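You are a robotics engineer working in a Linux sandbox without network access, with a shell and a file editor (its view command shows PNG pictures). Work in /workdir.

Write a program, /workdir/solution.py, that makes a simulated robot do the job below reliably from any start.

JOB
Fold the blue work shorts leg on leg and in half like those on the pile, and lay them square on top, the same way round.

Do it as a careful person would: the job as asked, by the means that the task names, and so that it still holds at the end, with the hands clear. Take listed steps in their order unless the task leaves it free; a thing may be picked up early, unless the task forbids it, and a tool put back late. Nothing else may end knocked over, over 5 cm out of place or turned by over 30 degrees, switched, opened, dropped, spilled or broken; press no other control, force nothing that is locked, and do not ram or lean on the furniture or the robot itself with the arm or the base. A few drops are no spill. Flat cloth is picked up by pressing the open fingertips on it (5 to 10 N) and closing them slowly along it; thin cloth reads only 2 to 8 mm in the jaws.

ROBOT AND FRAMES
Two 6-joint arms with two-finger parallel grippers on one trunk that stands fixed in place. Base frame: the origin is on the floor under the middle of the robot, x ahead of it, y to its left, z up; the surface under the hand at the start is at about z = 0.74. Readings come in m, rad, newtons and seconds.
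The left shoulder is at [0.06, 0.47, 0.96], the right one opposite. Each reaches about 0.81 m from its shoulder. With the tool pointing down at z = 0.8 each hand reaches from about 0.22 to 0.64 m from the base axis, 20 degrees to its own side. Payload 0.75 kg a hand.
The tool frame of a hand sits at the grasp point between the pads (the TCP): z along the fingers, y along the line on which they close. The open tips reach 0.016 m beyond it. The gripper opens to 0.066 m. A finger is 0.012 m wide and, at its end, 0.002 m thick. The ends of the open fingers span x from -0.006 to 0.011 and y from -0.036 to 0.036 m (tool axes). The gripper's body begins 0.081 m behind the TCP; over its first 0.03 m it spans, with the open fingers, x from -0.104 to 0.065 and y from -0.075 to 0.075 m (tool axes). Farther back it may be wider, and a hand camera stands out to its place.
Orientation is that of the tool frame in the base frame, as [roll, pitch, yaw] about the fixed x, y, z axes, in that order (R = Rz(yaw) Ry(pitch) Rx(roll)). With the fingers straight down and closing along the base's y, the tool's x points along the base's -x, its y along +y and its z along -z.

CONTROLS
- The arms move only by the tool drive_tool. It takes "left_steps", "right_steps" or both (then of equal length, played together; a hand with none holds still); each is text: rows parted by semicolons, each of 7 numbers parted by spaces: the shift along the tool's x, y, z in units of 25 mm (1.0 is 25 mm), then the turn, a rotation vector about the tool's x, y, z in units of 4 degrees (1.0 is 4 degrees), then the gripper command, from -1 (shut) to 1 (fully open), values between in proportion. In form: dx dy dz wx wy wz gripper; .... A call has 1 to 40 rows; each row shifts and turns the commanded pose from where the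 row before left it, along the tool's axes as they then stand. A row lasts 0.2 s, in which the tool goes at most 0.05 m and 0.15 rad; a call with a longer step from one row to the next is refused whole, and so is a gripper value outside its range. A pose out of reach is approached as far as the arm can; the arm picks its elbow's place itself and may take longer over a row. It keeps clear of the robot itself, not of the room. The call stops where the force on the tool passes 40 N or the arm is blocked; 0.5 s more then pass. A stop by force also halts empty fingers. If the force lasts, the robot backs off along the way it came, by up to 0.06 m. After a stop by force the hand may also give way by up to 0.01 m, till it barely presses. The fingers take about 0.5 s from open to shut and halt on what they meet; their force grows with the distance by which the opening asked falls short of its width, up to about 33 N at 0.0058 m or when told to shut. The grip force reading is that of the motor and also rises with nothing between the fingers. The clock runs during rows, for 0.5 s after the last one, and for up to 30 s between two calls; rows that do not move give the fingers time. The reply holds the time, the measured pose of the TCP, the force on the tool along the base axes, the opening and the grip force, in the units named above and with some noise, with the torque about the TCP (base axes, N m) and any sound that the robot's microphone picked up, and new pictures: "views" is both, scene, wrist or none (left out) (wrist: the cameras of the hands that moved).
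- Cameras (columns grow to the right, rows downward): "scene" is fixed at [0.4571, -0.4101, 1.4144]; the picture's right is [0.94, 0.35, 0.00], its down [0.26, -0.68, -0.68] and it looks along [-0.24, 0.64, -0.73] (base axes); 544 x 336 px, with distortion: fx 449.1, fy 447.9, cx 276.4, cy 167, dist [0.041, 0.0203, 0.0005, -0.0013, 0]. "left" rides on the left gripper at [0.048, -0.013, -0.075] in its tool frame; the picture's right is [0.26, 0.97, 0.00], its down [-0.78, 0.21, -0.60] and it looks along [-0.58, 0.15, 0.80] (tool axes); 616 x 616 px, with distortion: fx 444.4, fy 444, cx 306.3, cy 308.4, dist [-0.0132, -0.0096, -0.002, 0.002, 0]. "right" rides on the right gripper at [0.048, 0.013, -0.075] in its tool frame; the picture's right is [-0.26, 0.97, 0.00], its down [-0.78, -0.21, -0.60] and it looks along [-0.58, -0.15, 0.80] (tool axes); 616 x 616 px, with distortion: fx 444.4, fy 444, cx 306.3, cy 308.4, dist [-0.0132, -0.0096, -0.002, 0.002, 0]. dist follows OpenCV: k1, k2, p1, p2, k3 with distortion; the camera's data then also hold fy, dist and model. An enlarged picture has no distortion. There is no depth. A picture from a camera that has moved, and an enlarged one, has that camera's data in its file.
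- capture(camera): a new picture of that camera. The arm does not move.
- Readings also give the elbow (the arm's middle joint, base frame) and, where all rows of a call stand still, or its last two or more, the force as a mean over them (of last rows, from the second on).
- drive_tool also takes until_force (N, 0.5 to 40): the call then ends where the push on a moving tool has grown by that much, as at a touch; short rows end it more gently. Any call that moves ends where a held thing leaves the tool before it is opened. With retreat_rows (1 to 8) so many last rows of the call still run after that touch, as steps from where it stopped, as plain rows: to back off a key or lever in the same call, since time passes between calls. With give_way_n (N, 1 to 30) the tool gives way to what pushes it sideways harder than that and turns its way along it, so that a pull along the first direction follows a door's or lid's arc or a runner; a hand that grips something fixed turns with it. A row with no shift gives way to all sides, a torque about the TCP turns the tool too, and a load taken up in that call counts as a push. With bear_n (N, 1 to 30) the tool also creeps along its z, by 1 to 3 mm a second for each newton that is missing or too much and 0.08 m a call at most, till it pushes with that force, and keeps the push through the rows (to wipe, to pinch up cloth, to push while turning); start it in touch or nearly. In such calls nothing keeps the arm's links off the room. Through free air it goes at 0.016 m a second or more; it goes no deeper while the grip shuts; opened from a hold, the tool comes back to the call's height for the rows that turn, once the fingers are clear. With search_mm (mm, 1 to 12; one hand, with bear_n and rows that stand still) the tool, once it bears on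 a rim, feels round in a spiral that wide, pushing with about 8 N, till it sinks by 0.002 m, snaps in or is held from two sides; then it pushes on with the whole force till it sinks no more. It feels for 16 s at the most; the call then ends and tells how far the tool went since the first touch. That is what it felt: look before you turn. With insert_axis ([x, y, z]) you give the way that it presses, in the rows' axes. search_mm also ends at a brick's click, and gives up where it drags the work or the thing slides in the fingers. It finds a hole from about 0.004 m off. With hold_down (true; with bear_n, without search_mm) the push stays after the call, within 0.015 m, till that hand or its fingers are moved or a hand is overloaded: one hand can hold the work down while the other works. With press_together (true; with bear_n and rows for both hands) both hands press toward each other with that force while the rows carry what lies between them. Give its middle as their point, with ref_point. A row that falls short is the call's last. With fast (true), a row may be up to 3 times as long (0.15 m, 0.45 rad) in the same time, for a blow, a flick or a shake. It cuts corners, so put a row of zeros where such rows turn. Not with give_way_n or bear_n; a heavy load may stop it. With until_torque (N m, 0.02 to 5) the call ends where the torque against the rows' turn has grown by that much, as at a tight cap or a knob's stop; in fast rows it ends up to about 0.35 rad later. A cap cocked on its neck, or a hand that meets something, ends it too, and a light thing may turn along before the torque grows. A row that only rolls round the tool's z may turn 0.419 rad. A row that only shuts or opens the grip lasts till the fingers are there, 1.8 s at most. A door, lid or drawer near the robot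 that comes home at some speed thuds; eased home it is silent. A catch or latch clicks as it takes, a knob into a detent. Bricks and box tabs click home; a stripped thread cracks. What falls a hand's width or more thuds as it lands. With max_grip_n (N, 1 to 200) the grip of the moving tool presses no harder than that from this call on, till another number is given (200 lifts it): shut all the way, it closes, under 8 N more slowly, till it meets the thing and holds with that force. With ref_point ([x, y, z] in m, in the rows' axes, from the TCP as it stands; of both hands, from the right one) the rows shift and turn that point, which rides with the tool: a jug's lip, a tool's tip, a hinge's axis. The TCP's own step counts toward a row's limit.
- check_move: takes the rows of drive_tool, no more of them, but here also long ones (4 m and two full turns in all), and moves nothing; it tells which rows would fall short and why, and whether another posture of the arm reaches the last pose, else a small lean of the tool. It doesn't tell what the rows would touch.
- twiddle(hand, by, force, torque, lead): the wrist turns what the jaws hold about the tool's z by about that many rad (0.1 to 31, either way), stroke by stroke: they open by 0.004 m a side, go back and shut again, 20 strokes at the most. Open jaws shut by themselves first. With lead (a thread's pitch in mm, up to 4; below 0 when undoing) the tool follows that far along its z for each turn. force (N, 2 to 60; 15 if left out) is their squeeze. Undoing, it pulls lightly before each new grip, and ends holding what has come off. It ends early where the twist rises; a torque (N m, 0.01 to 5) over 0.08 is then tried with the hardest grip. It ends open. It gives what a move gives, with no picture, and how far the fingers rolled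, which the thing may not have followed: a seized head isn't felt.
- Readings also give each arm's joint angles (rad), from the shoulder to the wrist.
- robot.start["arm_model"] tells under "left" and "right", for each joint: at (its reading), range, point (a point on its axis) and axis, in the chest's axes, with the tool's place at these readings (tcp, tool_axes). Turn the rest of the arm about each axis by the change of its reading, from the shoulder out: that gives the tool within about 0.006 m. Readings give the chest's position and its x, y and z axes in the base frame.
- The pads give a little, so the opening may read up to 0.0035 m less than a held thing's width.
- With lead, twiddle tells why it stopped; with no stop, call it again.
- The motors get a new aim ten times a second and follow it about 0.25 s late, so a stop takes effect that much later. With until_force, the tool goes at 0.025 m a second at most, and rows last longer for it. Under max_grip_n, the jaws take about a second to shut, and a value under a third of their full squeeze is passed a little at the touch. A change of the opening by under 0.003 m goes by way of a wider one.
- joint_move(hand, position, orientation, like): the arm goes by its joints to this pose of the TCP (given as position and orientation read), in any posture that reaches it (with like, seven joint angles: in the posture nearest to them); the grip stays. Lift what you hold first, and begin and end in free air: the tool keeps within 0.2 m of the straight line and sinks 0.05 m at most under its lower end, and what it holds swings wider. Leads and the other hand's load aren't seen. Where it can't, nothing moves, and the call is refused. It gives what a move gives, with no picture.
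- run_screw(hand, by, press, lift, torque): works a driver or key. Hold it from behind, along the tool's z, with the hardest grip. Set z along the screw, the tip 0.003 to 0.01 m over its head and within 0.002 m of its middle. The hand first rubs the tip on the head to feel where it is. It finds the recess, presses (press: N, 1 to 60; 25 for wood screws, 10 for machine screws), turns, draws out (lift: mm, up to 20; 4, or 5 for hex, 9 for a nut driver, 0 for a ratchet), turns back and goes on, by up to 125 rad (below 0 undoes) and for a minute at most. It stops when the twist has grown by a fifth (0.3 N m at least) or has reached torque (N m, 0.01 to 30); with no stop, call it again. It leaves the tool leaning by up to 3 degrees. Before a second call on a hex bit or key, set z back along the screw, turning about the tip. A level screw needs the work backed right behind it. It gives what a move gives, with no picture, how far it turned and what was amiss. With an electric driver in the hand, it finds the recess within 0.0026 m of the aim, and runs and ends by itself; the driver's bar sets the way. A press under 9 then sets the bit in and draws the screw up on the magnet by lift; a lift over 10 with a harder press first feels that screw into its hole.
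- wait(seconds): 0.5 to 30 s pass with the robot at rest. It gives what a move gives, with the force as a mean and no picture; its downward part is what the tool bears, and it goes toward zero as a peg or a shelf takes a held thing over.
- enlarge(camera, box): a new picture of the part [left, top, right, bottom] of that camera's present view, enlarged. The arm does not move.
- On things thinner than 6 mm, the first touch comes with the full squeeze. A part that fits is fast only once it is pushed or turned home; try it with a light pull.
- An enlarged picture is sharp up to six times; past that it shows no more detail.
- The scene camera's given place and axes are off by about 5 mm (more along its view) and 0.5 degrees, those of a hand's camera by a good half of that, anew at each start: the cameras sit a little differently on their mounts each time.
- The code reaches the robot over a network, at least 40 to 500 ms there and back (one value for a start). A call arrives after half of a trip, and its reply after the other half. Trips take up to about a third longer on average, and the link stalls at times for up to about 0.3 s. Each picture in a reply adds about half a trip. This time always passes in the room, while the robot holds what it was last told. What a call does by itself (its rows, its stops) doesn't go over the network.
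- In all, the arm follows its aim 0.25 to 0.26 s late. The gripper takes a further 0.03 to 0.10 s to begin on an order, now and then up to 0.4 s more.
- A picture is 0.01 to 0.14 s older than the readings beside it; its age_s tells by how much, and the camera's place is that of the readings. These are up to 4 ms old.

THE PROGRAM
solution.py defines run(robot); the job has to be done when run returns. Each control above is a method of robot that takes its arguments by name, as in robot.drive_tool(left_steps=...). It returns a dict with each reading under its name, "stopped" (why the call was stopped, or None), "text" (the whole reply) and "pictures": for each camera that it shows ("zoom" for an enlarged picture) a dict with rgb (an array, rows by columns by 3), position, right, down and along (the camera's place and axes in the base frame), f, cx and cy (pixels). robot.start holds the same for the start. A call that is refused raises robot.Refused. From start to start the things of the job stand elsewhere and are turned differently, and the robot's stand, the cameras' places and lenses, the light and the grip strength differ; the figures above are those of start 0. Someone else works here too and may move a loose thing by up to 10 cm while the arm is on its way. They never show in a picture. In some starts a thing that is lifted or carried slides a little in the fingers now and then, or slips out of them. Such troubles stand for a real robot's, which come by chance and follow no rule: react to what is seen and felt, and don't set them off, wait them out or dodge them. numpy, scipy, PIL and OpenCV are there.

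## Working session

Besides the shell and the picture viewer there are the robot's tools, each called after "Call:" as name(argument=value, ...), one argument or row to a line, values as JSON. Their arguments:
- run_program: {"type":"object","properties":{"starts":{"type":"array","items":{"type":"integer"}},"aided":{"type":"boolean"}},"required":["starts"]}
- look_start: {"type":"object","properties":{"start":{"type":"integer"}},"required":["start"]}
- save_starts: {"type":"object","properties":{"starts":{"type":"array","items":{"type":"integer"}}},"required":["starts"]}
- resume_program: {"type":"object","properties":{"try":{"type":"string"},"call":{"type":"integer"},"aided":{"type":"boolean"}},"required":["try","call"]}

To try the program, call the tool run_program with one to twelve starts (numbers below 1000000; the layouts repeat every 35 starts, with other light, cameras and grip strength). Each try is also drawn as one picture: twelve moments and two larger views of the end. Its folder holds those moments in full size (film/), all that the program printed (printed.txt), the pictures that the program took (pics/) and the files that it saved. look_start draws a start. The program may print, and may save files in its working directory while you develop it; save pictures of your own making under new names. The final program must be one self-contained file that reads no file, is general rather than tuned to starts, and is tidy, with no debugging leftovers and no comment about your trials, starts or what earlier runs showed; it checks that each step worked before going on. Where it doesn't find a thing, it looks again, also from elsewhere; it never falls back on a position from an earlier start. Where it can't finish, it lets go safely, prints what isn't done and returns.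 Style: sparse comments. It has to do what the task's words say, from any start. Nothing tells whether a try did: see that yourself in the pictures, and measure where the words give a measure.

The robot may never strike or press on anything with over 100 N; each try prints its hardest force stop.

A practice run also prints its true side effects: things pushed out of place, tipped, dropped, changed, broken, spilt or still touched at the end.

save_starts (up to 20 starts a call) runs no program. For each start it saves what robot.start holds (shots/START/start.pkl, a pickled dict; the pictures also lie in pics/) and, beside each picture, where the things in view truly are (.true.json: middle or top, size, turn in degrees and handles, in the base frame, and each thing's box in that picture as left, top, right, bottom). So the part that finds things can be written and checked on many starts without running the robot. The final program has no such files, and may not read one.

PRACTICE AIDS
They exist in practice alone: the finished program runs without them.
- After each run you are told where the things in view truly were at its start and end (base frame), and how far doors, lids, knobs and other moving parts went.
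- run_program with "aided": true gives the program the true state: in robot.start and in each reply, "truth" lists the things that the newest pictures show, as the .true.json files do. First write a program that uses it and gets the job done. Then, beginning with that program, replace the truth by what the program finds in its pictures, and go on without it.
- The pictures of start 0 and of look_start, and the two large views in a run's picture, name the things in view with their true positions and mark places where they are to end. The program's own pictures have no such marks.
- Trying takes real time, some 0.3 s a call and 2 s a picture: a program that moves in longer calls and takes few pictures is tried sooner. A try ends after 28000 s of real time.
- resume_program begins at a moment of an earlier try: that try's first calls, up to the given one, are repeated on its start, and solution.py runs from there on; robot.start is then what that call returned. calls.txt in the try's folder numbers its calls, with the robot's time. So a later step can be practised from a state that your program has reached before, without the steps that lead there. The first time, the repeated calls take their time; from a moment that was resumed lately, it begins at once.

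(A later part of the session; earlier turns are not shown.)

```bash
cd /workdir; cat v2/b_see.py; cat v2/c_rig.py
```

```text
class View:
    """A picture, split into the shorts (or the pile, a deeper blue) and their ground, with the rays to the edge."""

    def __init__(self, name, reply, shade=np.inf, pile=False):
        pic = reply['pictures'][name]
        self.name = name
        self.origin = np.array(pic['position'], float)
        self.axes = np.array([pic['right'], pic['down'], pic['along']], float).T
        self.K = np.array([[pic['f'], 0, pic['cx']], [0, pic.get('fy', pic['f']), pic['cy']], [0, 0, 1]])
        self.dist = np.array(pic.get('dist', np.zeros(5)), float)
        if name in HANDS:
            self.tip, self.R = read_pose(reply, name)
            self.levers = levers(name, self.tip, self.R)
        red, _, blue = cv2.split(cv2.GaussianBlur(pic['rgb'].astype('f4'), (0, 0), 1.0) + 4)
        self.hue = hue = np.log(blue / red)
        wood = ((hue < -0.06) & (red > 100)) | ((hue < 0.08) & (red > 200))
        deep = (hue > shade + 0.095) & (blue > 50)
        pale = (hue > 0.25) & (blue > 50) & ~deep
        box = np.ones((3, 3), 'u1')
        cloth, table = [cv2.morphologyEx(m.astype('u1'), cv2.MORPH_OPEN, box, iterations=2)
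                        for m in ((deep, wood) if pile else (pale, wood | deep))]
        self.label = cloth.astype('f4') - table
        to_cloth, to_table = [cv2.distanceTransform(1 - m, cv2.DIST_L2, 3) for m in (cloth, table)]
        own = (to_cloth <= to_table).astype('u1')
        rows, cols = np.nonzero((own > cv2.erode(own, box)) & (to_cloth + to_table < 7))
        soft = cv2.GaussianBlur(own.astype('f4'), (0, 0), 2.0)
        out = -np.stack([cv2.Sobel(soft, -1, 1, 0)[rows, cols], cv2.Sobel(soft, -1, 0, 1)[rows, cols]], 1)
        out /= np.linalg.norm(out, axis=1, keepdims=True) + 1e-9
        pixels = np.stack([cols, rows], 1) + 0.5 * out
        self.rays, self.next = self.cast(pixels), self.cast(pixels + out[:, ::-1] * [1, -1])

    def cast(self, pixels):
        if not len(pixels):
            return np.zeros((0, 3))
        flat = cv2.undistortPoints(np.asarray(pixels, float).reshape(-1, 1, 2), self.K, self.dist).reshape(-1, 2)
        return np.c_[flat, np.ones(len(flat))]

    def camera(self, errors):
        """errors[name]: the mount's turn and shift, then the joints' offsets."""
        e = errors[self.name]
        if self.name not in HANDS:
            return self.origin + self.axes @ e[3:6], turn(e[:3]) @ self.axes
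        Q = turn(e[6:] @ self.levers[0])
        origin = self.tip + e[6:] @ self.levers[1] + Q @ (self.origin - self.tip + self.R @ e[3:6])
        return origin, Q @ turn(self.R @ e[:3]) @ self.axes

    def land(self, errors, rays, z):
        origin, axes = self.camera(errors)
        d = rays @ axes.T
        return origin[:2] + d[:, :2] * ((z - origin[2]) / np.minimum(d[:, 2], -1e-3))[:, None]

    def edge(self, errors, z):
        """Edge points on the level z, their outward normals, and their rays."""
        points = self.land(errors, self.rays, z)
        along = self.land(errors, self.next, z) - points
        normals = along[:, ::-1] * [1, -1] / (np.linalg.norm(along, axis=1, keepdims=True) + 1e-12)
        origin, _ = self.camera(errors)
        ok = np.linalg.norm(points - origin[:2], axis=1) < 2.2 * (origin[2] - z)
        _, first = np.unique(np.round(points[ok] / 0.006), axis=0, return_index=True)
        keep = np.flatnonzero(ok)[first]
        return points[keep], normals[keep], self.rays[keep]

    def sample(self, errors, image, xy, z):
        """The image's values at a grid of places; zero where it doesn't show them."""
        origin, axes = self.camera(errors)
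        d = (np.concatenate([xy, np.full(xy.shape[:-1] + (1,), z)], -1) - origin) @ axes
        x, y = d[..., 0] / np.maximum(d[..., 2], 1e-3), d[..., 1] / np.maximum(d[..., 2], 1e-3)
        r2 = np.minimum(x * x + y * y, 1.3)
        k1, k2, p1, p2 = self.dist[:4]
        s = 1 + k1 * r2 + k2 * r2 * r2
        u = self.K[0, 2] + self.K[0, 0] * (x * s + 2 * p1 * x * y + p2 * (r2 + 2 * x * x))
        v = self.K[1, 2] + self.K[1, 1] * (y * s + p1 * (r2 + 2 * y * y) + 2 * p2 * x * y)
        return cv2.remap(image, np.where(r2 < 1.3, u, -9).astype('f4'), v.astype('f4'), cv2.INTER_NEAREST)


CELL = 0.005
GRID = np.stack(np.meshgrid(np.arange(0.0, 1.0, CELL), np.arange(-1.0, 0.8, CELL), indexing='ij'), -1)


def offset(points, outline):
    """Distance of each point outside the outline, and the outward normal there."""
    step = np.roll(outline, -1, 0) - outline
    rel = points[:, None] - outline
    rel = rel - np.clip((rel * step).sum(2) / (step * step).sum(1), 0, 1)[..., None] * step
    normals = step[:, ::-1] * [1, -1] / np.linalg.norm(step, axis=1, keepdims=True)
    across = (rel * normals).sum(2)
    far = np.hypot(rel[..., 0], rel[..., 1])
    near, each = (far - 1e-4 * np.abs(across)).argmin(1), np.arange(len(points))
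    return far[each, near] * np.sign(across[each, near]), normals[near]


def plan_view(views, errors, z=TABLE):
    """The table from above: 1 cloth, -1 bare, 0 unseen."""
    seen = np.array([v.sample(errors, v.label, GRID, z) for v in views])
    return seen.sum(0) / np.maximum(np.abs(seen).sum(0), 1)


def search(plan, outline, angles, allowed=None):
    """The pose at which the outline best covers cloth and is ringed by bare table."""
    best = (-np.inf, None)
    n = int(np.linalg.norm(outline, axis=1).max() / CELL) + 8
    for angle in angles:
        inside = np.zeros((2 * n + 1, 2 * n + 1), 'u1')
        cv2.fillPoly(inside, [np.round(8 * (place([0, 0, angle], outline)[:, ::-1] / CELL + n)).astype('i4')], 1, shift=3)
        ring = cv2.dilate(inside, cv2.getStructuringElement(cv2.MORPH_ELLIPSE, (13, 13))) - inside
        score = cv2.filter2D(plan.astype('f4'), -1, inside.astype('f4') - ring, borderType=cv2.BORDER_CONSTANT)
        if allowed is not None:
            score[~allowed] = -np.inf
        i = np.unravel_index(score.argmax(), score.shape)
        if score[i] > best[0]:
            best = (score[i], np.array([*GRID[i], angle]))
    return best[1]


def matched(points, normals, outline, pose, gate):
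    gap, out = offset(points, place(pose, outline))
    return (np.abs(gap) < gate) & ((normals * out).sum(1) > 0.6), gap, out


def calibrate(views, pose):
    """Fits the flat shorts' pose together with the errors of the cameras and the joints."""
    spread = {'scene': np.array([0.009] * 3 + [0.005, 0.005, 0.008])}
    spread.update({h: np.array([0.005] * 3 + [0.003] * 3 + [0.01, 0.01, 0.01, 0.035, 0.035, 0.05]) for h in HANDS})
    scale = np.concatenate([[0.1] * 3, *spread.values()])
    start = np.concatenate([pose, np.zeros(len(scale) - 3)])

    def unpack(x):
        x = start + x * scale
        return x[:3], dict(zip(spread, np.split(x[3:], [6, 18])))

    x, z = np.zeros(len(scale)), TABLE + 0.003
    for gate in (0.06, 0.045, 0.03, 0.02, 0.012, 0.008, 0.006):
        pose, errors = unpack(x)
        pairs = []
        for view in views:
            points, normals, rays = view.edge(errors, z)
            ok, gap, out = matched(points, normals, FLAT, pose, gate)
            pairs.append((view, rays[ok], within(pose, points[ok] - gap[ok, None] * out[ok]), within([0, 0, pose[2]], out[ok])))

        def gaps(x):
            pose, errors = unpack(x)
            return np.concatenate([((within(pose, v.land(errors, rays, z)) - foot) * out).sum(1) for v, rays, foot, out in pairs])

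        for _ in range(2):
            r = gaps(x)
            J = np.array([gaps(x + 1e-3 * e) - r for e in np.eye(len(x))]).T / 1e-3
            weight = 1 / (1 + (3 * r / gate) ** 2) / 0.006 ** 2
            x = x - np.linalg.solve(J.T @ (J * weight[:, None]) + np.eye(len(x)), J.T @ (weight * r) + x)
    return unpack(x)


def refine(views, errors, outline, pose, z=TABLE + 0.003, keep=None, gates=(0.04, 0.025, 0.015, 0.008)):
    """Moves the outline onto the edges seen; also gives the length of edge that fits."""
    points, normals = [np.vstack(part) for part in zip(*[v.edge(errors, z)[:2] for v in views])]
    start = pose = np.array(pose, float)
    for gate in np.repeat(gates, 3):
        ok, gap, out = matched(points, normals, outline, pose, gate)
        if keep is not None:
            ok &= keep(within(pose, points))
        arms = points[ok] - pose[:2]
        J = np.c_[out[ok], arms[:, 0] * out[ok, 1] - arms[:, 1] * out[ok, 0]]
        weight = 1 / (1 + (3 * gap[ok] / gate) ** 2)
        prior = np.diag([0.02, 0.02, 0.001])
        pose = pose + np.linalg.solve(J.T @ (J * weight[:, None]) + prior, J.T @ (weight * gap[ok]) + prior @ (start - pose))
    return pose, 0.02 * len(np.unique(np.round(points[ok] / 0.02), axis=0))


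def depth_in(outline, pose):
    """How far each cell of the plan lies inside the outline."""
    inside = np.zeros(GRID.shape[:2], 'u1')
    cv2.fillPoly(inside, [np.round(8 * (place(pose, outline) - GRID[0, 0])[:, ::-1] / CELL).astype('i4')], 1, shift=3)
    return CELL * (cv2.distanceTransform(inside, cv2.DIST_L2, 3) - cv2.distanceTransform(1 - inside, cv2.DIST_L2, 3))


def agreement(plan, outline, pose, slack=0.015):
    """Areas: cloth seen inside the outline, table seen inside it, cloth seen just outside it."""
    depth = depth_in(outline, pose)
    rim = (depth < -slack) & (depth > -slack - 0.02)
    return np.array([((plan > 0.5) & (depth > 0)).sum(), ((plan < -0.5) & (depth > slack)).sum(), ((plan > 0.5) & rim).sum()]) * CELL ** 2


class Rig:
    """Moves the fingertips to true poses, allowing for the errors that the pictures revealed."""

    def __init__(self, robot):
        self.robot = robot
        self.last = dict(robot.start)
        self.errors = {'scene': np.zeros(6), 'left': np.zeros(12), 'right': np.zeros(12)}
        self.sent = {h: read_pose(self.last, h) for h in HANDS}
        self.opening = {h: 0.066 if self.width(h) > 0.05 else 0.0 for h in HANDS}
        self.shades = {}
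        self.pictured = robot.start

    def width(self, hand):
        return self.last[hand + '_width']

    def holds(self, hand):
        return self.opening[hand] == 0 and 0.0008 < self.width(hand) < 0.03

    def correct(self, hand, pose):
        axes, shifts = levers(hand, *pose)
        e = self.errors[hand][6:]
        return pose[0] + e @ shifts, turn(e @ axes) @ pose[1]

    def command(self, hand, pose):
        guess = pose
        for _ in range(2):
            p, R = self.correct(hand, guess)
            guess = guess[0] + pose[0] - p, turn(rotvec(pose[1] @ R.T @ guess[1]))
        return guess

    def at(self, hand):
        return self.correct(hand, read_pose(self.last, hand))

    def goal(self, hand):
        return self.correct(hand, self.sent[hand])

    def room(self, hand, tip, R):
        return arm(hand, *self.command(hand, (np.asarray(tip, float), R)))[2]

    def lean(self, hand, tip, R, toward=None, most=1.45, need=0.07):
        """The pose tipped as little as brings it within reach."""
        tip = np.asarray(tip, float)
        toward = heading(hand, tip) if toward is None else toward
        best = (-np.inf, R)
        for tilt in sorted(np.arange(-0.72, most, 0.03), key=abs):
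            Q = swing(tilt, toward) @ R
            best = max(best, (self.room(hand, tip, Q), Q), key=lambda b: b[0])
            if best[0] >= need:
                break
        if best[0] < 0.02: say('LOW ROOM', hand, tip, round(best[0], 3))  #DBG
        return tip, best[1]

    def views(self, names=None, pile=False):
        return [View(name, self.pictured, self.shades.get(name, np.inf), pile)
                for name in self.pictured['pictures'] if names is None or name in names]

    def play(self, paths, openings=None, **options):
        """Sends commanded poses row by row; tells whether all of them ran."""
        rows = {h: [] for h in paths}
        for i in range(len(next(iter(paths.values())))):
            pairs = {h: (self.sent[h], path[i]) for h, path in paths.items()}
            count = max(strides(a, b, 0.049, 0.147) for a, b in pairs.values())
            for h, (a, b) in pairs.items():
                if openings and h in openings:
                    self.opening[h] = openings[h][i]
                for k in range(count):
                    (p0, R0), (p, R) = between(a, b, k / count), between(a, b, (k + 1) / count)
                    shift = R0.T @ (p - p0 - TIP * (R[:, 2] - R0[:, 2])) / 0.025
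                    grip = np.clip(self.opening[h] / 0.033 - 1, -1, 1)
                    rows[h].append(' '.join(f'{v:.4f}' for v in (*shift, *np.degrees(rotvec(R0.T @ R)) / 4, grip)))
                self.sent[h] = b
        count = len(next(iter(rows.values())))
        for first in range(0, count, 40):
            steps = {h + '_steps': '; '.join(rows[h][first:first + 40]) for h in paths}
            reply = self.robot.drive_tool(**steps, **{k: v for k, v in options.items() if k != 'views' or first + 40 >= count})
            self.last.update(reply)
            if reply.get('pictures'):
                self.pictured = reply
            note(self, reply, paths)  #DBG
            if reply['stopped'] or 'reach' in reply['text']:
                self.sent.update({h: read_pose(self.last, h) for h in paths})
                return False
        return True

    def go(self, ways, step=0.045, openings=None, rest=0, holding=(), **options):
        """Takes each hand through its list of poses, both in step; breaks off if a holding hand loses the cloth."""
        ways = {h: list(way) for h, way in ways.items()}
        for _ in range(3):
            paths, leg = {h: [] for h in ways}, []
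            now = {h: self.goal(h) for h in ways}
            for k in range(max(map(len, ways.values()))):
                to = {h: way[min(k, len(way) - 1)] for h, way in ways.items()}
                count = max(strides(now[h], to[h], step, 0.13) for h in ways)
                leg += [k] * count
                for h in ways:
                    poses = [self.lean(h, *between(now[h], to[h], (i + 1) / count), need=0.04) for i in range(count)]
                    paths[h] += [self.command(h, pose) for pose in poses]
                now = to
            done = self.play({h: path + path[-1:] * rest for h, path in paths.items()},
                             {h: [w] * (len(leg) + rest) for h, w in (openings or {}).items()}, **options)
            if not all(map(self.holds, holding)):
                raise Slipped
            if done:
                return True
            if 'force' in str(self.last['stopped']):
                break
            reached = np.argmin(sum(np.linalg.norm([p - self.sent[h][0] for p, _ in paths[h]], axis=1) for h in ways))
            ways = {h: way[min(leg[reached] + 1, len(way) - 1):] for h, way in ways.items()}
        return False

    def rebase(self, hand):
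        """Takes up the level gap between where the hand was sent and where it came to rest."""
        p, R = self.sent[hand]
        self.sent[hand] = (np.r_[read_pose(self.last, hand)[0][:2], p[2]], R)

    def hover(self, grips, heights, **options):
        self.go({h: [g.pose(z) for z in heights] for h, g in grips.items()}, openings={h: g.opening for h, g in grips.items()}, **options)

    def bearing_on(self, grip, share, force):
        tip, R = pressed(grip.hand, *grip.pose(-0.002, share), force)
        return self.command(grip.hand, (tip - 0.005 * (share > 0) * (2 * grip.sweep - 1) * grip.outward, R))

    def pinch(self, grips, lift=0.035, **options):
        """From a hover: presses the fingertips on the cloth, closes them and lifts a little."""
        for h in grips:
            self.rebase(h)
        force = {h: g.force for h, g in grips.items()}
        loads = (0, 0, 0.5, 1, 1)
        for _ in range(6):
            begun = {h: np.clip(1 - self.width(h) / g.opening, 0, 1) * (self.width(h) < g.opening - 0.004) for h, g in grips.items()}
            if self.play({h: [self.bearing_on(g, begun[h], load * force[h]) for load in loads] for h, g in grips.items()},
                         {h: [g.width(begun[h])] * len(loads) for h, g in grips.items()}):
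                say('   pressed', {h: (((self.at(h)[0] - g.pose(0)[0]) * 1000).round().tolist(), self.last[h + '_force'][2]) for h, g in grips.items()})  #DBG
                if not any(begun.values()):
                    for h, g in grips.items():
                        force[h] += np.clip(0.7 * (g.force - self.last[h + '_force'][2]), -4, 5)
                count = int(np.ceil(max(map(self.width, grips)) / 0.008))
                shares = {h: np.r_[np.linspace(begun[h], 1, count + 1), 1, 1] for h in grips}
                if self.play({h: [self.bearing_on(g, s, force[h]) for s in shares[h]] for h, g in grips.items()},
                             {h: [g.width(s) for s in shares[h]] for h, g in grips.items()}):
                    break
            if 'force' in str(self.last['stopped']):
                force = {h: 0.75 * f for h, f in force.items()}
            else:
                loads = (1, 1)
        say('   closed', {h: (((self.at(h)[0] - g.pose(0, 1)[0]) * 1000).round().tolist(), self.last[h + '_force'][2], self.width(h)) for h, g in grips.items()})  #DBG
        self.opening.update(dict.fromkeys(grips, 0.0))
        self.play({h: [self.bearing_on(g, 1, 0.3 * force[h])] + [self.command(h, g.pose(z, 1)) for z in np.arange(0.005, lift + 0.01, 0.015)]
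                   for h, g in grips.items()}, **options)
        say('   lifted', {h: self.width(h) for h in grips})  #DBG
        return all(map(self.holds, grips))

    def spread(self, grips, force):
        """The reverse of a pinch: the opening fingertips smooth the pleat out."""
        shares = np.r_[1, 1, np.linspace(1, 0, 9), 0]
        self.play({h: [self.bearing_on(g, s, force) for s in shares] for h, g in grips.items()},
                  {h: [g.width(s) for s in shares] for h, g in grips.items()})
        self.go({h: [g.pose(z) for z in (0.015, 0.07)] for h, g in grips.items()}, 0.02, {h: g.opening for h, g in grips.items()})

    def release(self, hands, opening=0.03, rise=0.07, back=(0, 0, 0), **options):
        self.play({h: [self.sent[h]] * 2 for h in hands}, {h: [opening] * 2 for h in hands})
        self.go({h: [(self.goal(h)[0] + back, self.goal(h)[1]), (self.goal(h)[0] + back + UP * rise, self.goal(h)[1])] for h in hands}, step=0.03, **options)


class Grip:
    """A pinch at the point uv of the cloth; the finger on the side of normal covers the share sweep of the opening."""

    def __init__(self, rig, hand, frame, uv, normal, opening, force, sweep=1.0, level=TABLE, tilt=0.0, roll=0.0):
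        self.hand, self.opening, self.force, self.sweep, self.roll = hand, opening, force, sweep, roll
        self.uv = np.asarray(uv, float)
        self.tip = np.r_[place(frame, uv), level]
        near = heading(hand, self.tip)
        best = (-np.inf,)
        for skew, lean in product((0, -0.15, 0.15, -0.3, 0.3), sorted(np.arange(-0.6, 0.87, 0.03), key=lambda t: abs(t - tilt))):
            outward = frame[2] + bearing(normal) + skew
            self.outward = np.r_[unit(outward), 0.0]
            self.upright = tool(near + wrap(2 * (outward + np.pi / 2 - near)) / 2, lean)
            room = min(rig.room(hand, *end) for end in (pressed(hand, *self.pose(0), force + 5), self.pose(0.05, 1)))
            if room > best[0]:
                best = (room, self.outward, self.upright)
            if room > 0.06:
                break
        self.room, self.outward, self.upright = best
        self.R = self.pose(0, 1)[1]
        say('GRIP', hand, self.tip, round(self.room, 3), 'skew', skew, 'tilt', round(np.degrees(np.arccos(-self.upright[2, 2]))), 'force', force)  #DBG

    def width(self, share):
        return (1 - share) * self.opening

    def pose(self, height, share=0.0):
        width = self.width(share)
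        Q = swing(self.roll, bearing(-self.outward))
        R = Q @ self.upright
        lowest = R[:, 0] * (0.0025 - 0.0085 * np.clip(4 * R[2, 0], -1, 1))
        return self.tip + self.outward * self.sweep * width - Q @ self.outward * width / 2 - lowest + UP * height, R
```

```bash
cd /workdir; cat v2/d_look.py; cat v2/e_job.py
```

```text
def outlook(rig, x, y, z, yaw, tilt, middle=0.0):
    """Both hands look at the table from mirrored poses."""
    ways = {h: [rig.lean(h, (x, middle + s * y, z), tool(s * yaw, tilt))] for h, s in zip(HANDS, (1, -1))}
    rig.go(ways, openings=dict.fromkeys(HANDS, 0.066), rest=1, views='wrist')
    return rig.views()


def sight(rig, hand, spot, height):
    """The pose from which the hand's camera sees this spot clear of its fingers."""
    out = heading(hand, spot)
    for back in np.arange(min(0.06, np.linalg.norm(spot - SHOULDER[hand][:2]) - 0.25), 0.6, 0.02):
        R = tool(out, np.arctan2(back, height) - 0.3)
        tip = np.r_[spot - back * unit(out), TABLE + height] + R @ [-0.048, 0, 0.091]
        if rig.room(hand, tip, R) > 0.07:
            break
    return tip, R


def look_down(rig, spot, pile=False):
    rig.go({'right': [sight(rig, 'right', spot, 0.47)]}, openings={'right': 0.066}, rest=1, views='wrist')
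    return rig.views(pile=pile)


def survey(rig):
    """Finds the flat shorts, and from them the errors of the arms and cameras and the cloth's shade."""
    views = rig.views()
    for attempt in range(3):
        for x, y, z, yaw, tilt in ((0.36, 0.2, 1.08, -0.7, -0.25), (0.5, 0.15, 1.02, 0.0, -0.35),
                                   (0.33, 0.3, 1.05, -1.4, 0.0), (0.3, 0.16, 0.92, -0.5, 0.3)):
            views += outlook(rig, x, y, z + 0.03 * attempt, yaw, tilt)
        pose, errors = calibrate(views, search(plan_view(views, rig.errors), FLAT, np.arange(-0.6, 0.61, 0.1)))
        covered = agreement(plan_view(views, errors), FLAT, pose)[0]
        worst = max(agreement(plan_view([v], errors), FLAT, pose, 0.01)[1] for v in views if v.name in HANDS)
        say('SURVEY', pose, covered, worst, np.degrees(errors['left'][6:]).round(1), np.degrees(errors['right'][6:]).round(1))  #DBG
        if covered > 0.18 and worst < 0.0015:
            rig.errors = errors
            inner = depth_in(FLAT, pose) > 0.02
            for hand in HANDS:
                hues = np.concatenate([v.sample(errors, v.hue * (v.label > 0), GRID, TABLE)[inner] for v in views if v.name == hand])
                rig.shades[hand] = np.median(hues[hues > 0])
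            KEEP['shades'] = rig.shades  #DBG
            return pose
        views = []
    raise GiveUp('the flat shorts were not found')


def find_pile(rig, guess):
    z = PILE_TOP - 0.012
    views = []
    for step in ((-0.05, 0), (-0.05, 0), (0, -0.12), (0, 0.1), (0.1, 0)):
        views = views[-2:] + look_down(rig, guess + step, pile=True)
        plan = plan_view(views, rig.errors, z)
        pile, length = refine(views, rig.errors, PILE, search(plan, PILE, np.arange(-0.8, 0.81, 0.1)), z)
        covered, bare, _ = agreement(plan, PILE, pile)
        say('PILE', pile, length, covered, bare)  #DBG
        if bare < 0.002 and covered > 0.03:
            if length > 0.7:
                return pile
            guess = pile[:2]
    raise GiveUp('the pile was not found')


def locate(rig, outline, near, z=TABLE + 0.003, keep=None):
    """Looks for the shorts in this shape: their pose, the area that is amiss with it, and the views."""
    for attempt in range(2):
        x, y = place(near, (outline.min(0) + outline.max(0)) / 2)
        x, y, rise = np.clip(x, 0.34, 0.5), np.clip(y, -0.22, 0.15), 0.05 * attempt
        views = (outlook(rig, x - 0.11, 0.195, 1.07 + rise, -0.8, -0.22, y + 0.015)
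                 + outlook(rig, x + 0.015, 0.145, 1.03 + rise, 0.0, -0.35, y + 0.04))
        plan = plan_view(views, rig.errors, z)
        near, length = refine(views, rig.errors, outline, search(plan, outline, near[2] + np.arange(-0.3, 0.31, 0.1)), z, keep)
        covered, bare, beyond = agreement(plan, outline, near)
        say('LOCATE', len(outline), near, length, np.array([covered, bare, beyond]) * 1e4)  #DBG
        if covered + bare > 0.7 * cv2.contourArea(outline.astype('f4')):
            return near, bare + beyond, views
    raise GiveUp('the shorts were lost from sight')


def approach(rig, grips, outline, pose, height):
    """Brings the open hands over their grips, unless the cloth proves to have moved."""
    rig.hover(grips, (0.12,), rest=1, views='wrist')
    _, bare, beyond = agreement(plan_view(rig.views(), rig.errors, TABLE + 0.005), outline, pose, 0.03)
    say('APPROACH', bare * 1e4, beyond * 1e4)  #DBG
    if bare > 0.002:
        return False
    rig.hover(grips, (height,))
    return True


def edge_near(rig, views, pose, point, outward):
    """The point of the cloth's edge, as seen, that lies in or out from the given one."""
    found = []
    for view in views:
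        points, normals, _ = view.edge(rig.errors, TABLE + 0.005)
        out, across = within([*point, bearing(outward)], within(pose, points)).T
        facing = within([0, 0, pose[2]], normals) @ outward > 0.6
        found += list(out[facing & (np.abs(across) < 0.035) & (np.abs(out) < 0.08)])
    say('EDGE', len(found), point, np.round(np.percentile(found, [10, 50, 90]), 3) if found else None)  #DBG
    return np.add(point, np.multiply(outward, np.median(found) if len(found) > 4 else 0))


def in_turn(*stations):
    return {h: [station[h] for station in stations] for h in stations[0]}


def let_go(rig):
    """Lowers what is still held, opens the hands and lifts them clear."""
    def level(hand, z):
        tip, R = rig.goal(hand)
        return [rig.lean(hand, np.r_[tip[:2], z(tip[2])], R)]

    held = [h for h in HANDS if rig.holds(h)]
    if held:
        rig.go({h: level(h, lambda z: min(z, PILE_TOP + 0.03)) for h in held}, 0.02)
    rig.release(HANDS, 0.05, 0.03)
    rig.go({h: level(h, lambda z: max(z, TABLE + 0.2)) for h in HANDS})


def side_point(u, side, bite):
    """A point this far inside a side seam of the flat shorts, and the way out from it."""
    behind, width, ahead = np.interp((u - 0.02, u, u + 0.02), HALF[9:0:-1, 0], HALF[9:0:-1, 1])
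    normal = unit(np.arctan2(0.04 * side, behind - ahead))
    return np.array([u, side * width]) - bite * normal, normal


def shift(rig, pose, extra):
    """Draws the flat shorts to where the right hand reaches the left hem. The left hand keeps its hold."""
    end = np.array([0.525, min(-0.133, pose[1] - 0.01), 0.03])
    way = within([0, 0, pose[2]], end[:2] - pose[:2])
    u = np.clip(0.1 * way[0] / max(-way[1], 0.01), -0.15, 0.13)
    grips = {'right': Grip(rig, 'right', pose, *side_point(u, -1, 0.04), 0.054, 10),
             'left': Grip(rig, 'left', pose, *side_point(V['ul'], 1, 0.025 + extra), 0.04 + 2 * extra, 10)}
    if V['along']:
        point, normal = side_point(V['ul'], 1, 0.012 + extra)
        grips['left'] = Grip(rig, 'left', pose, point, normal[::-1] * [1, -1], 0.05, 11, 0.5)
    if not (approach(rig, grips, FLAT, pose, 0.025) and rig.pinch(grips, 0.02)):
        raise Slipped

    def at(share, z):
        frame = pose + (end - pose) * share
        return {h: rig.lean(h, np.r_[place(frame, g.uv), z if h == 'right' else TABLE + 0.02], g.R) for h, g in grips.items()}

    rig.go(in_turn(at(0.1, TABLE + 0.08), at(1, TABLE + 0.08), at(1, TABLE + 0.05)), 0.025, holding=HANDS)
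    rig.release(['right'])
    return end, grips['left']


def take_hem(rig, pose, attempt):
    """Looks at the left leg and pinches its outer hem corner with the right hand."""
    for x, z in ((0.31, 1.0), (0.33, 1.08)):
        rig.go({'right': [rig.lean('right', (x, -0.06, z), tool(1.4, -0.1))]}, openings={'right': 0.066}, rest=1, views='wrist')
        seen, length = refine(rig.views(), rig.errors, FLAT, pose, keep=lambda uv: (uv[:, 1] > 0) & (uv[:, 0] < 0))
        say('AFTER SHIFT', seen, length, place(seen, (-0.24, 0.317)))  #DBG
        if length > 0.25:
            grip = Grip(rig, 'right', seen, (-0.215 + 0.006 * attempt, V['hem'] - 0.007 * attempt), unit(np.pi + 0.12), 0.04 + 0.008 * attempt, 9)
            rig.hover({'right': grip}, (0.1, 0.025))
            if rig.pinch({'right': grip}, 0.02):
                return seen, grip
            rig.release(['right'], 0.04)
            return seen, None
    raise GiveUp('the left hem was not found')


def fold(rig, pose, waist):
    """Raises the left half, draws the shorts back within reach, and lays that half on the other."""
    for attempt in range(3):
        pose, hem = take_hem(rig, pose, attempt)
        if hem:
            break
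    else:
        raise GiveUp('the left hem could not be picked up')
    grips = {'left': waist, 'right': hem}
    span = np.linalg.norm(waist.uv - hem.uv) + 0.006

    def at(frame, shape, tilt=None):
        tips = []
        for grip, stretch in ((waist, V['ls']), (hem, V['rs'])):
            v, z = shape(grip.uv[1])
            tips.append(np.r_[place(frame, (grip.uv[0], v if v > 0 else v * stretch)), TABLE + 0.012 + z])
        left, right = tips
        for _ in range(8):
            gap = (span / np.linalg.norm(left - right) - 1) * (left - right) * [0.5, 0.5, 0]
            left += gap
            right -= gap
            right[0] = max(right[0], 0.205)
            dx, _, dz = right - SHOULDER['right']
            right[1] = min(right[1], SHOULDER['right'][1] + np.sqrt(0.76 ** 2 - dx ** 2 - dz ** 2))
            while np.linalg.norm((left - SHOULDER['left'])[:2]) > 0.738:
                left[:2] += 0.002 * unit(frame[2] + np.pi / 2)
        return {'left': rig.lean('left', left, turn(UP * (frame[2] - pose[2])) @ waist.R),
                'right': rig.lean('right', right, hem.R if tilt is None else tool(np.pi / 2 + frame[2], tilt))}

    def hang(a, extra=0.0):
        return lambda s: (a * np.arcsinh((s + extra) / a) - extra, np.hypot(a, s + extra) - a)

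    def arc(q):
        return lambda s: (-q * s, s * np.interp(q, (0, 0.12, 0.2, 0.45, 0.72, 0.88, 1), (0.96, 0.84, 0.78, 0.58, 0.36, 0.19, 0.02)))

    def follow(views, frame):
        return refine(views, rig.errors, STRIP, frame, keep=lambda uv: uv[:, 1] < -0.06, gates=(0.05, 0.03, 0.015, 0.008))[0]

    back = np.array([0.43, 0.21, 0.15])
    rig.go(in_turn(at(pose, hang(0.6)), at(pose, hang(0.15)), at(0.6 * pose + 0.4 * back, hang(0.085, 0.15)), at(back, hang(0.085, 0.15))),
           0.025, holding=HANDS)
    frame = back + [-0.01, -0.02, 0.17]
    rig.go(in_turn(at(frame, hang(0.05, 0.05)), at(frame, arc(0)), at(frame, arc(0.12)), at(frame, arc(0.2))), 0.03, holding=HANDS, views='wrist')
    views = rig.views(['left'])
    frame = follow(views, frame)
    say('TOP', frame, {h: rig.width(h) for h in HANDS})  #DBG
    rig.go(in_turn(at(frame, arc(0.45), 0.1), at(frame, arc(0.72), -0.35)), 0.03, views='wrist')
    frame = follow(views + rig.views(), frame)
    say('LATE', frame)  #DBG
    rig.go(in_turn(at(frame, arc(0.88), V['tilt'] - 0.3), at(frame, arc(1), V['tilt'])), 0.025)
    say('PLACED', {h: (within(frame, rig.at(h)[0][:2]), grips[h].uv, rig.width(h)) for h in HANDS})  #DBG
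    rig.release(['right'], 0.05, back=np.r_[-0.022 * unit(frame[2]), 0])
    rig.release(['left'])
    return frame


def leg_on_leg(rig, pose):
    for attempt in range(4):
        try:
            strip, amiss, _ = locate(rig, FOLDED, fold(rig, *shift(rig, pose, 0.003 * attempt)))
            mark('strip', strip, 2)  #DBG
            if amiss > 0.006:
                raise GiveUp('the legs do not lie on each other')
            return strip
        except Slipped:
            let_go(rig)
            pose, amiss, _ = locate(rig, FLAT, pose)
            if amiss > 0.01:
                raise GiveUp('the shorts slipped and no longer lie flat')
    raise GiveUp('the shorts could not be picked up')


def tow_path(pose, uv, target, wall):
    """The path for the held point uv that trails the shorts most gently into the target: its cost, points and their angles."""
    a, b = place(pose, uv), place(target, uv)
    t = np.linspace(0, 1, 25)[:, None]
    bends = np.array(list(product(np.linspace(-2, 2, 13), np.linspace(-2.5, 2.5, 31), np.linspace(0, 1.5, 4))))
    across = bends[:, :1, None] * t * (1 - t) ** 2 + bends[:, 1:2, None] * t * t * (1 - t)
    paths = a + (b - a) * (t + bends[:, 2:, None] * t * t * (1 - t)) + across * (b - a)[::-1] * [1, -1]
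    angles, cost = [np.full(len(paths), pose[2])], 0
    for step, point in zip(np.diff(paths, axis=1).swapaxes(0, 1), paths.swapaxes(0, 1)[1:]):
        steer, length = bearing(step.T) - angles[-1] - bearing(uv - DRAG), np.linalg.norm(step, axis=1)
        angles.append(angles[-1] + length * np.sin(steer) / TRAIL)
        far = point[:, 0] + ((BUNDLE - uv) @ (unit(angles[-1]) * [[1], [-1]])).max(0)
        cost += length * (4 + (wrap(steer) / 0.25) ** 2 + 3000 * (np.maximum(far - wall, 0) + np.maximum(min(b[0], 0.26) - point[:, 0], 0)))
    cost += ((angles[-1] - target[2]) / 0.06) ** 2
    best = cost.argmin()
    return cost[best], paths[best], np.array(angles)[:, best]


def lay_site(pile, ends, wall):
    """Where to lay the halved shorts: clear of the pile, in reach of both hands, and best for drawing them onto it."""
    outline, target, sites = place(pile, PILE), np.r_[place(pile, ON_PILE), pile[2]], []
    for angle, x in product(np.arange(0.0, 0.75, 0.1), np.arange(0.28, 0.55, 0.03)):
        for y in np.arange(-0.2, 0.25, 0.02):
            site = np.array([x, y, angle])
            laid = place(site, BUNDLE)
            reach = [np.linalg.norm(place(site, end + [(0.02, 0), (0.26, 0)]) - SHOULDER[h][:2], axis=1) for h, end in zip(HANDS, ends)]
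            if (np.max(reach, 0) < (0.71, 0.75)).all() and min(offset(laid, outline)[0].min(), offset(outline, laid)[0].min()) > 0.03:
                if laid[:, 0].max() < wall - 0.02:
                    sites.append((tow_path(site, ends[1], target, wall)[0], *site))
                break
    return np.array(min(sites)[1:])


def hang_and_lay(rig, grips, pose, site, ends):
    """Lifts the shorts by the crease till both halves hang together, and lays them down legs first."""
    def at(frame, u, z):
        return {h: rig.lean(h, np.r_[place(frame, end + [u, 0]), TABLE + z], turn(UP * (frame[2] - pose[2])) @ g.R)
                for (h, g), end in zip(grips.items(), ends)}

    rig.go(in_turn(at(pose, grips['left'].uv[0] - CREASE, 0.27), at(site, 0.26, 0.27), at(site, 0.26, 0.25)), 0.025, rest=2)
    rig.go(in_turn(at(site, 0.2, 0.185), at(site, 0.125, 0.12), at(site, 0.04, 0.05), at(site, 0.02, 0.024)), 0.02)


def pinch_middle(rig, strip):
    across = dict(zip(HANDS, (SEAM - 0.025, V['hv'])))
    for attempt in range(3):
        grips = {h: Grip(rig, h, strip, (CREASE, v), (1, 0), 0.066, 15, 0.5, tilt=0.3) for h, v in across.items()}
        if approach(rig, grips, FOLDED, strip, 0.035):
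            if rig.pinch(grips, 0.065) and min(map(rig.width, HANDS)) > 0.004 - 0.002 * attempt:
                return strip, grips
            rig.spread(grips, 6)
        strip = locate(rig, FOLDED, strip)[0]
    raise GiveUp('the shorts could not be picked up by the middle')


def tow(rig, pose, uv, R, target, wall):
    """Draws the shorts onto the pile by the right end of their crease while the left hand's camera follows them."""
    def at(point, z, angle):
        return rig.lean('right', np.r_[point, z], swing(np.interp(point[0], (0.24, 0.34), (0.35, 0)), np.pi) @ turn(UP * angle) @ R)

    def watch(ways):
        rig.go({'left': [sight(rig, 'left', place(pose, (0.12, -0.1)), 0.42)], **ways}, 0.025, {'left': 0.066}, rest=1, holding=['right'], views='wrist')
        seen, length = refine(rig.views(['left']), rig.errors, BUNDLE, pose, TABLE + 0.02, lambda q: q[:, 1] > -0.15)
        tip = rig.at('right')[0][:2]
        say('SEEN', seen, length, 'uv', within(seen, tip), rig.width('right'))  #DBG
        KEEP.setdefault('seen', []).append((pose, seen, length, tip, len(KEEP['pics']) - 1))  #DBG
        angle = (seen[2] + pose[2]) / 2 if length > 0.25 else pose[2]
        return np.r_[tip - place([0, 0, angle], uv), angle]

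    pose = watch({})
    for left in (0.42, 0.3, 0.2, 0.1, 0):
        _, path, angles = tow_path(pose, uv, target, wall)
        along = np.r_[0, np.linalg.norm(np.diff(path, axis=0), axis=1).cumsum()]
        if left and along[-1] < left + 0.06:
            continue
        count = (along <= along[-1] - left).sum()
        KEEP.setdefault('tows', []).append((pose, uv, path[:count], len(KEEP['pics'])))  #DBG
        way = [at(path[i], TABLE + V['h'], angles[i]) for i in range(count - 1, 0, -3)][::-1]
        pose = np.r_[path[count - 1] - place([0, 0, angles[count - 1]], uv), angles[count - 1]]
        say('TOW', path[0], path[count - 1], 'expect', pose, 'target', target)  #DBG
        pose = watch({'right': way})
    rig.go({'right': [at(path[-1], PILE_TOP + 0.02, target[2])]}, 0.02)
    rig.release(['right'])


def halve_and_stack(rig, strip, pile, wall):
    strip, grips = pinch_middle(rig, strip)
    ends = np.array([(CREASE, g.uv[1] + taut) for g, taut in zip(grips.values(), (V['taut'], -V['taut']))])
    site = lay_site(pile, ends, wall)
    say('LAY AT', site, 'pile', pile)  #DBG
    target = np.r_[place(pile, ON_PILE), pile[2]]
    KEEP['target'] = target; KEEP['on'] = ON_PILE  #DBG
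    hang_and_lay(rig, grips, strip, site, ends)
    rig.release(['left'])
    tow(rig, site, ends[1] + [0.02, 0], turn(-UP * strip[2]) @ grips['right'].R, target, wall)
    return target


def inspect(rig, target):
    rig.go({'left': [rig.lean('left', (0.35, 0.2, 1.05), tool(-0.7))]})
    views = [view for step in ((-0.1, 0), (0, 0.1), (0, -0.1)) for view in look_down(rig, place(target, CENTRE + step))]
    mark('target', target, 3)  #DBG
    z = PILE_TOP + 0.012
    plan = plan_view(views, rig.errors, z)
    pose, length = refine(views, rig.errors, BUNDLE, target, z, lambda uv: uv[:, 1] > -0.22)
    covered, bare, beyond = agreement(plan, BUNDLE, pose, 0.02)
    KEEP['final'] = pose  #DBG
    off, turned = np.linalg.norm(place(pose, CENTRE) - place(target, CENTRE)), np.degrees(pose[2] - target[2])
    say('FINAL', within(target, place(pose, CENTRE)) - CENTRE, round(turned, 1), length, np.array([covered, bare, beyond]) * 1e4)  #DBG
    if covered < 0.05 or bare + beyond > 0.005 or off > 0.035 or abs(turned) > 12:
        raise GiveUp(f'the shorts do not lie neat and square on the pile ({off * 100:.1f} cm off, turned {turned:.0f} degrees)')
    print(f'Done: the shorts lie on the pile, {off * 100:.1f} cm off and turned {turned:.0f} degrees.')


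def run(robot):
    rig = Rig(robot)
    variant(robot)  #DBG
    try:
        flat = survey(rig)
        pile = find_pile(rig, SHOULDER['right'][:2] + [0.35, -0.05])
        strip = leg_on_leg(rig, flat)
        inspect(rig, halve_and_stack(rig, strip, pile, flat[0] + 0.38))
    except (GiveUp, Slipped, robot.Refused) as trouble:
        print('Not done:', trouble)
        say('NOT DONE', repr(trouble))  #DBG
        let_go(rig)
    finally: dump()  #DBG
```

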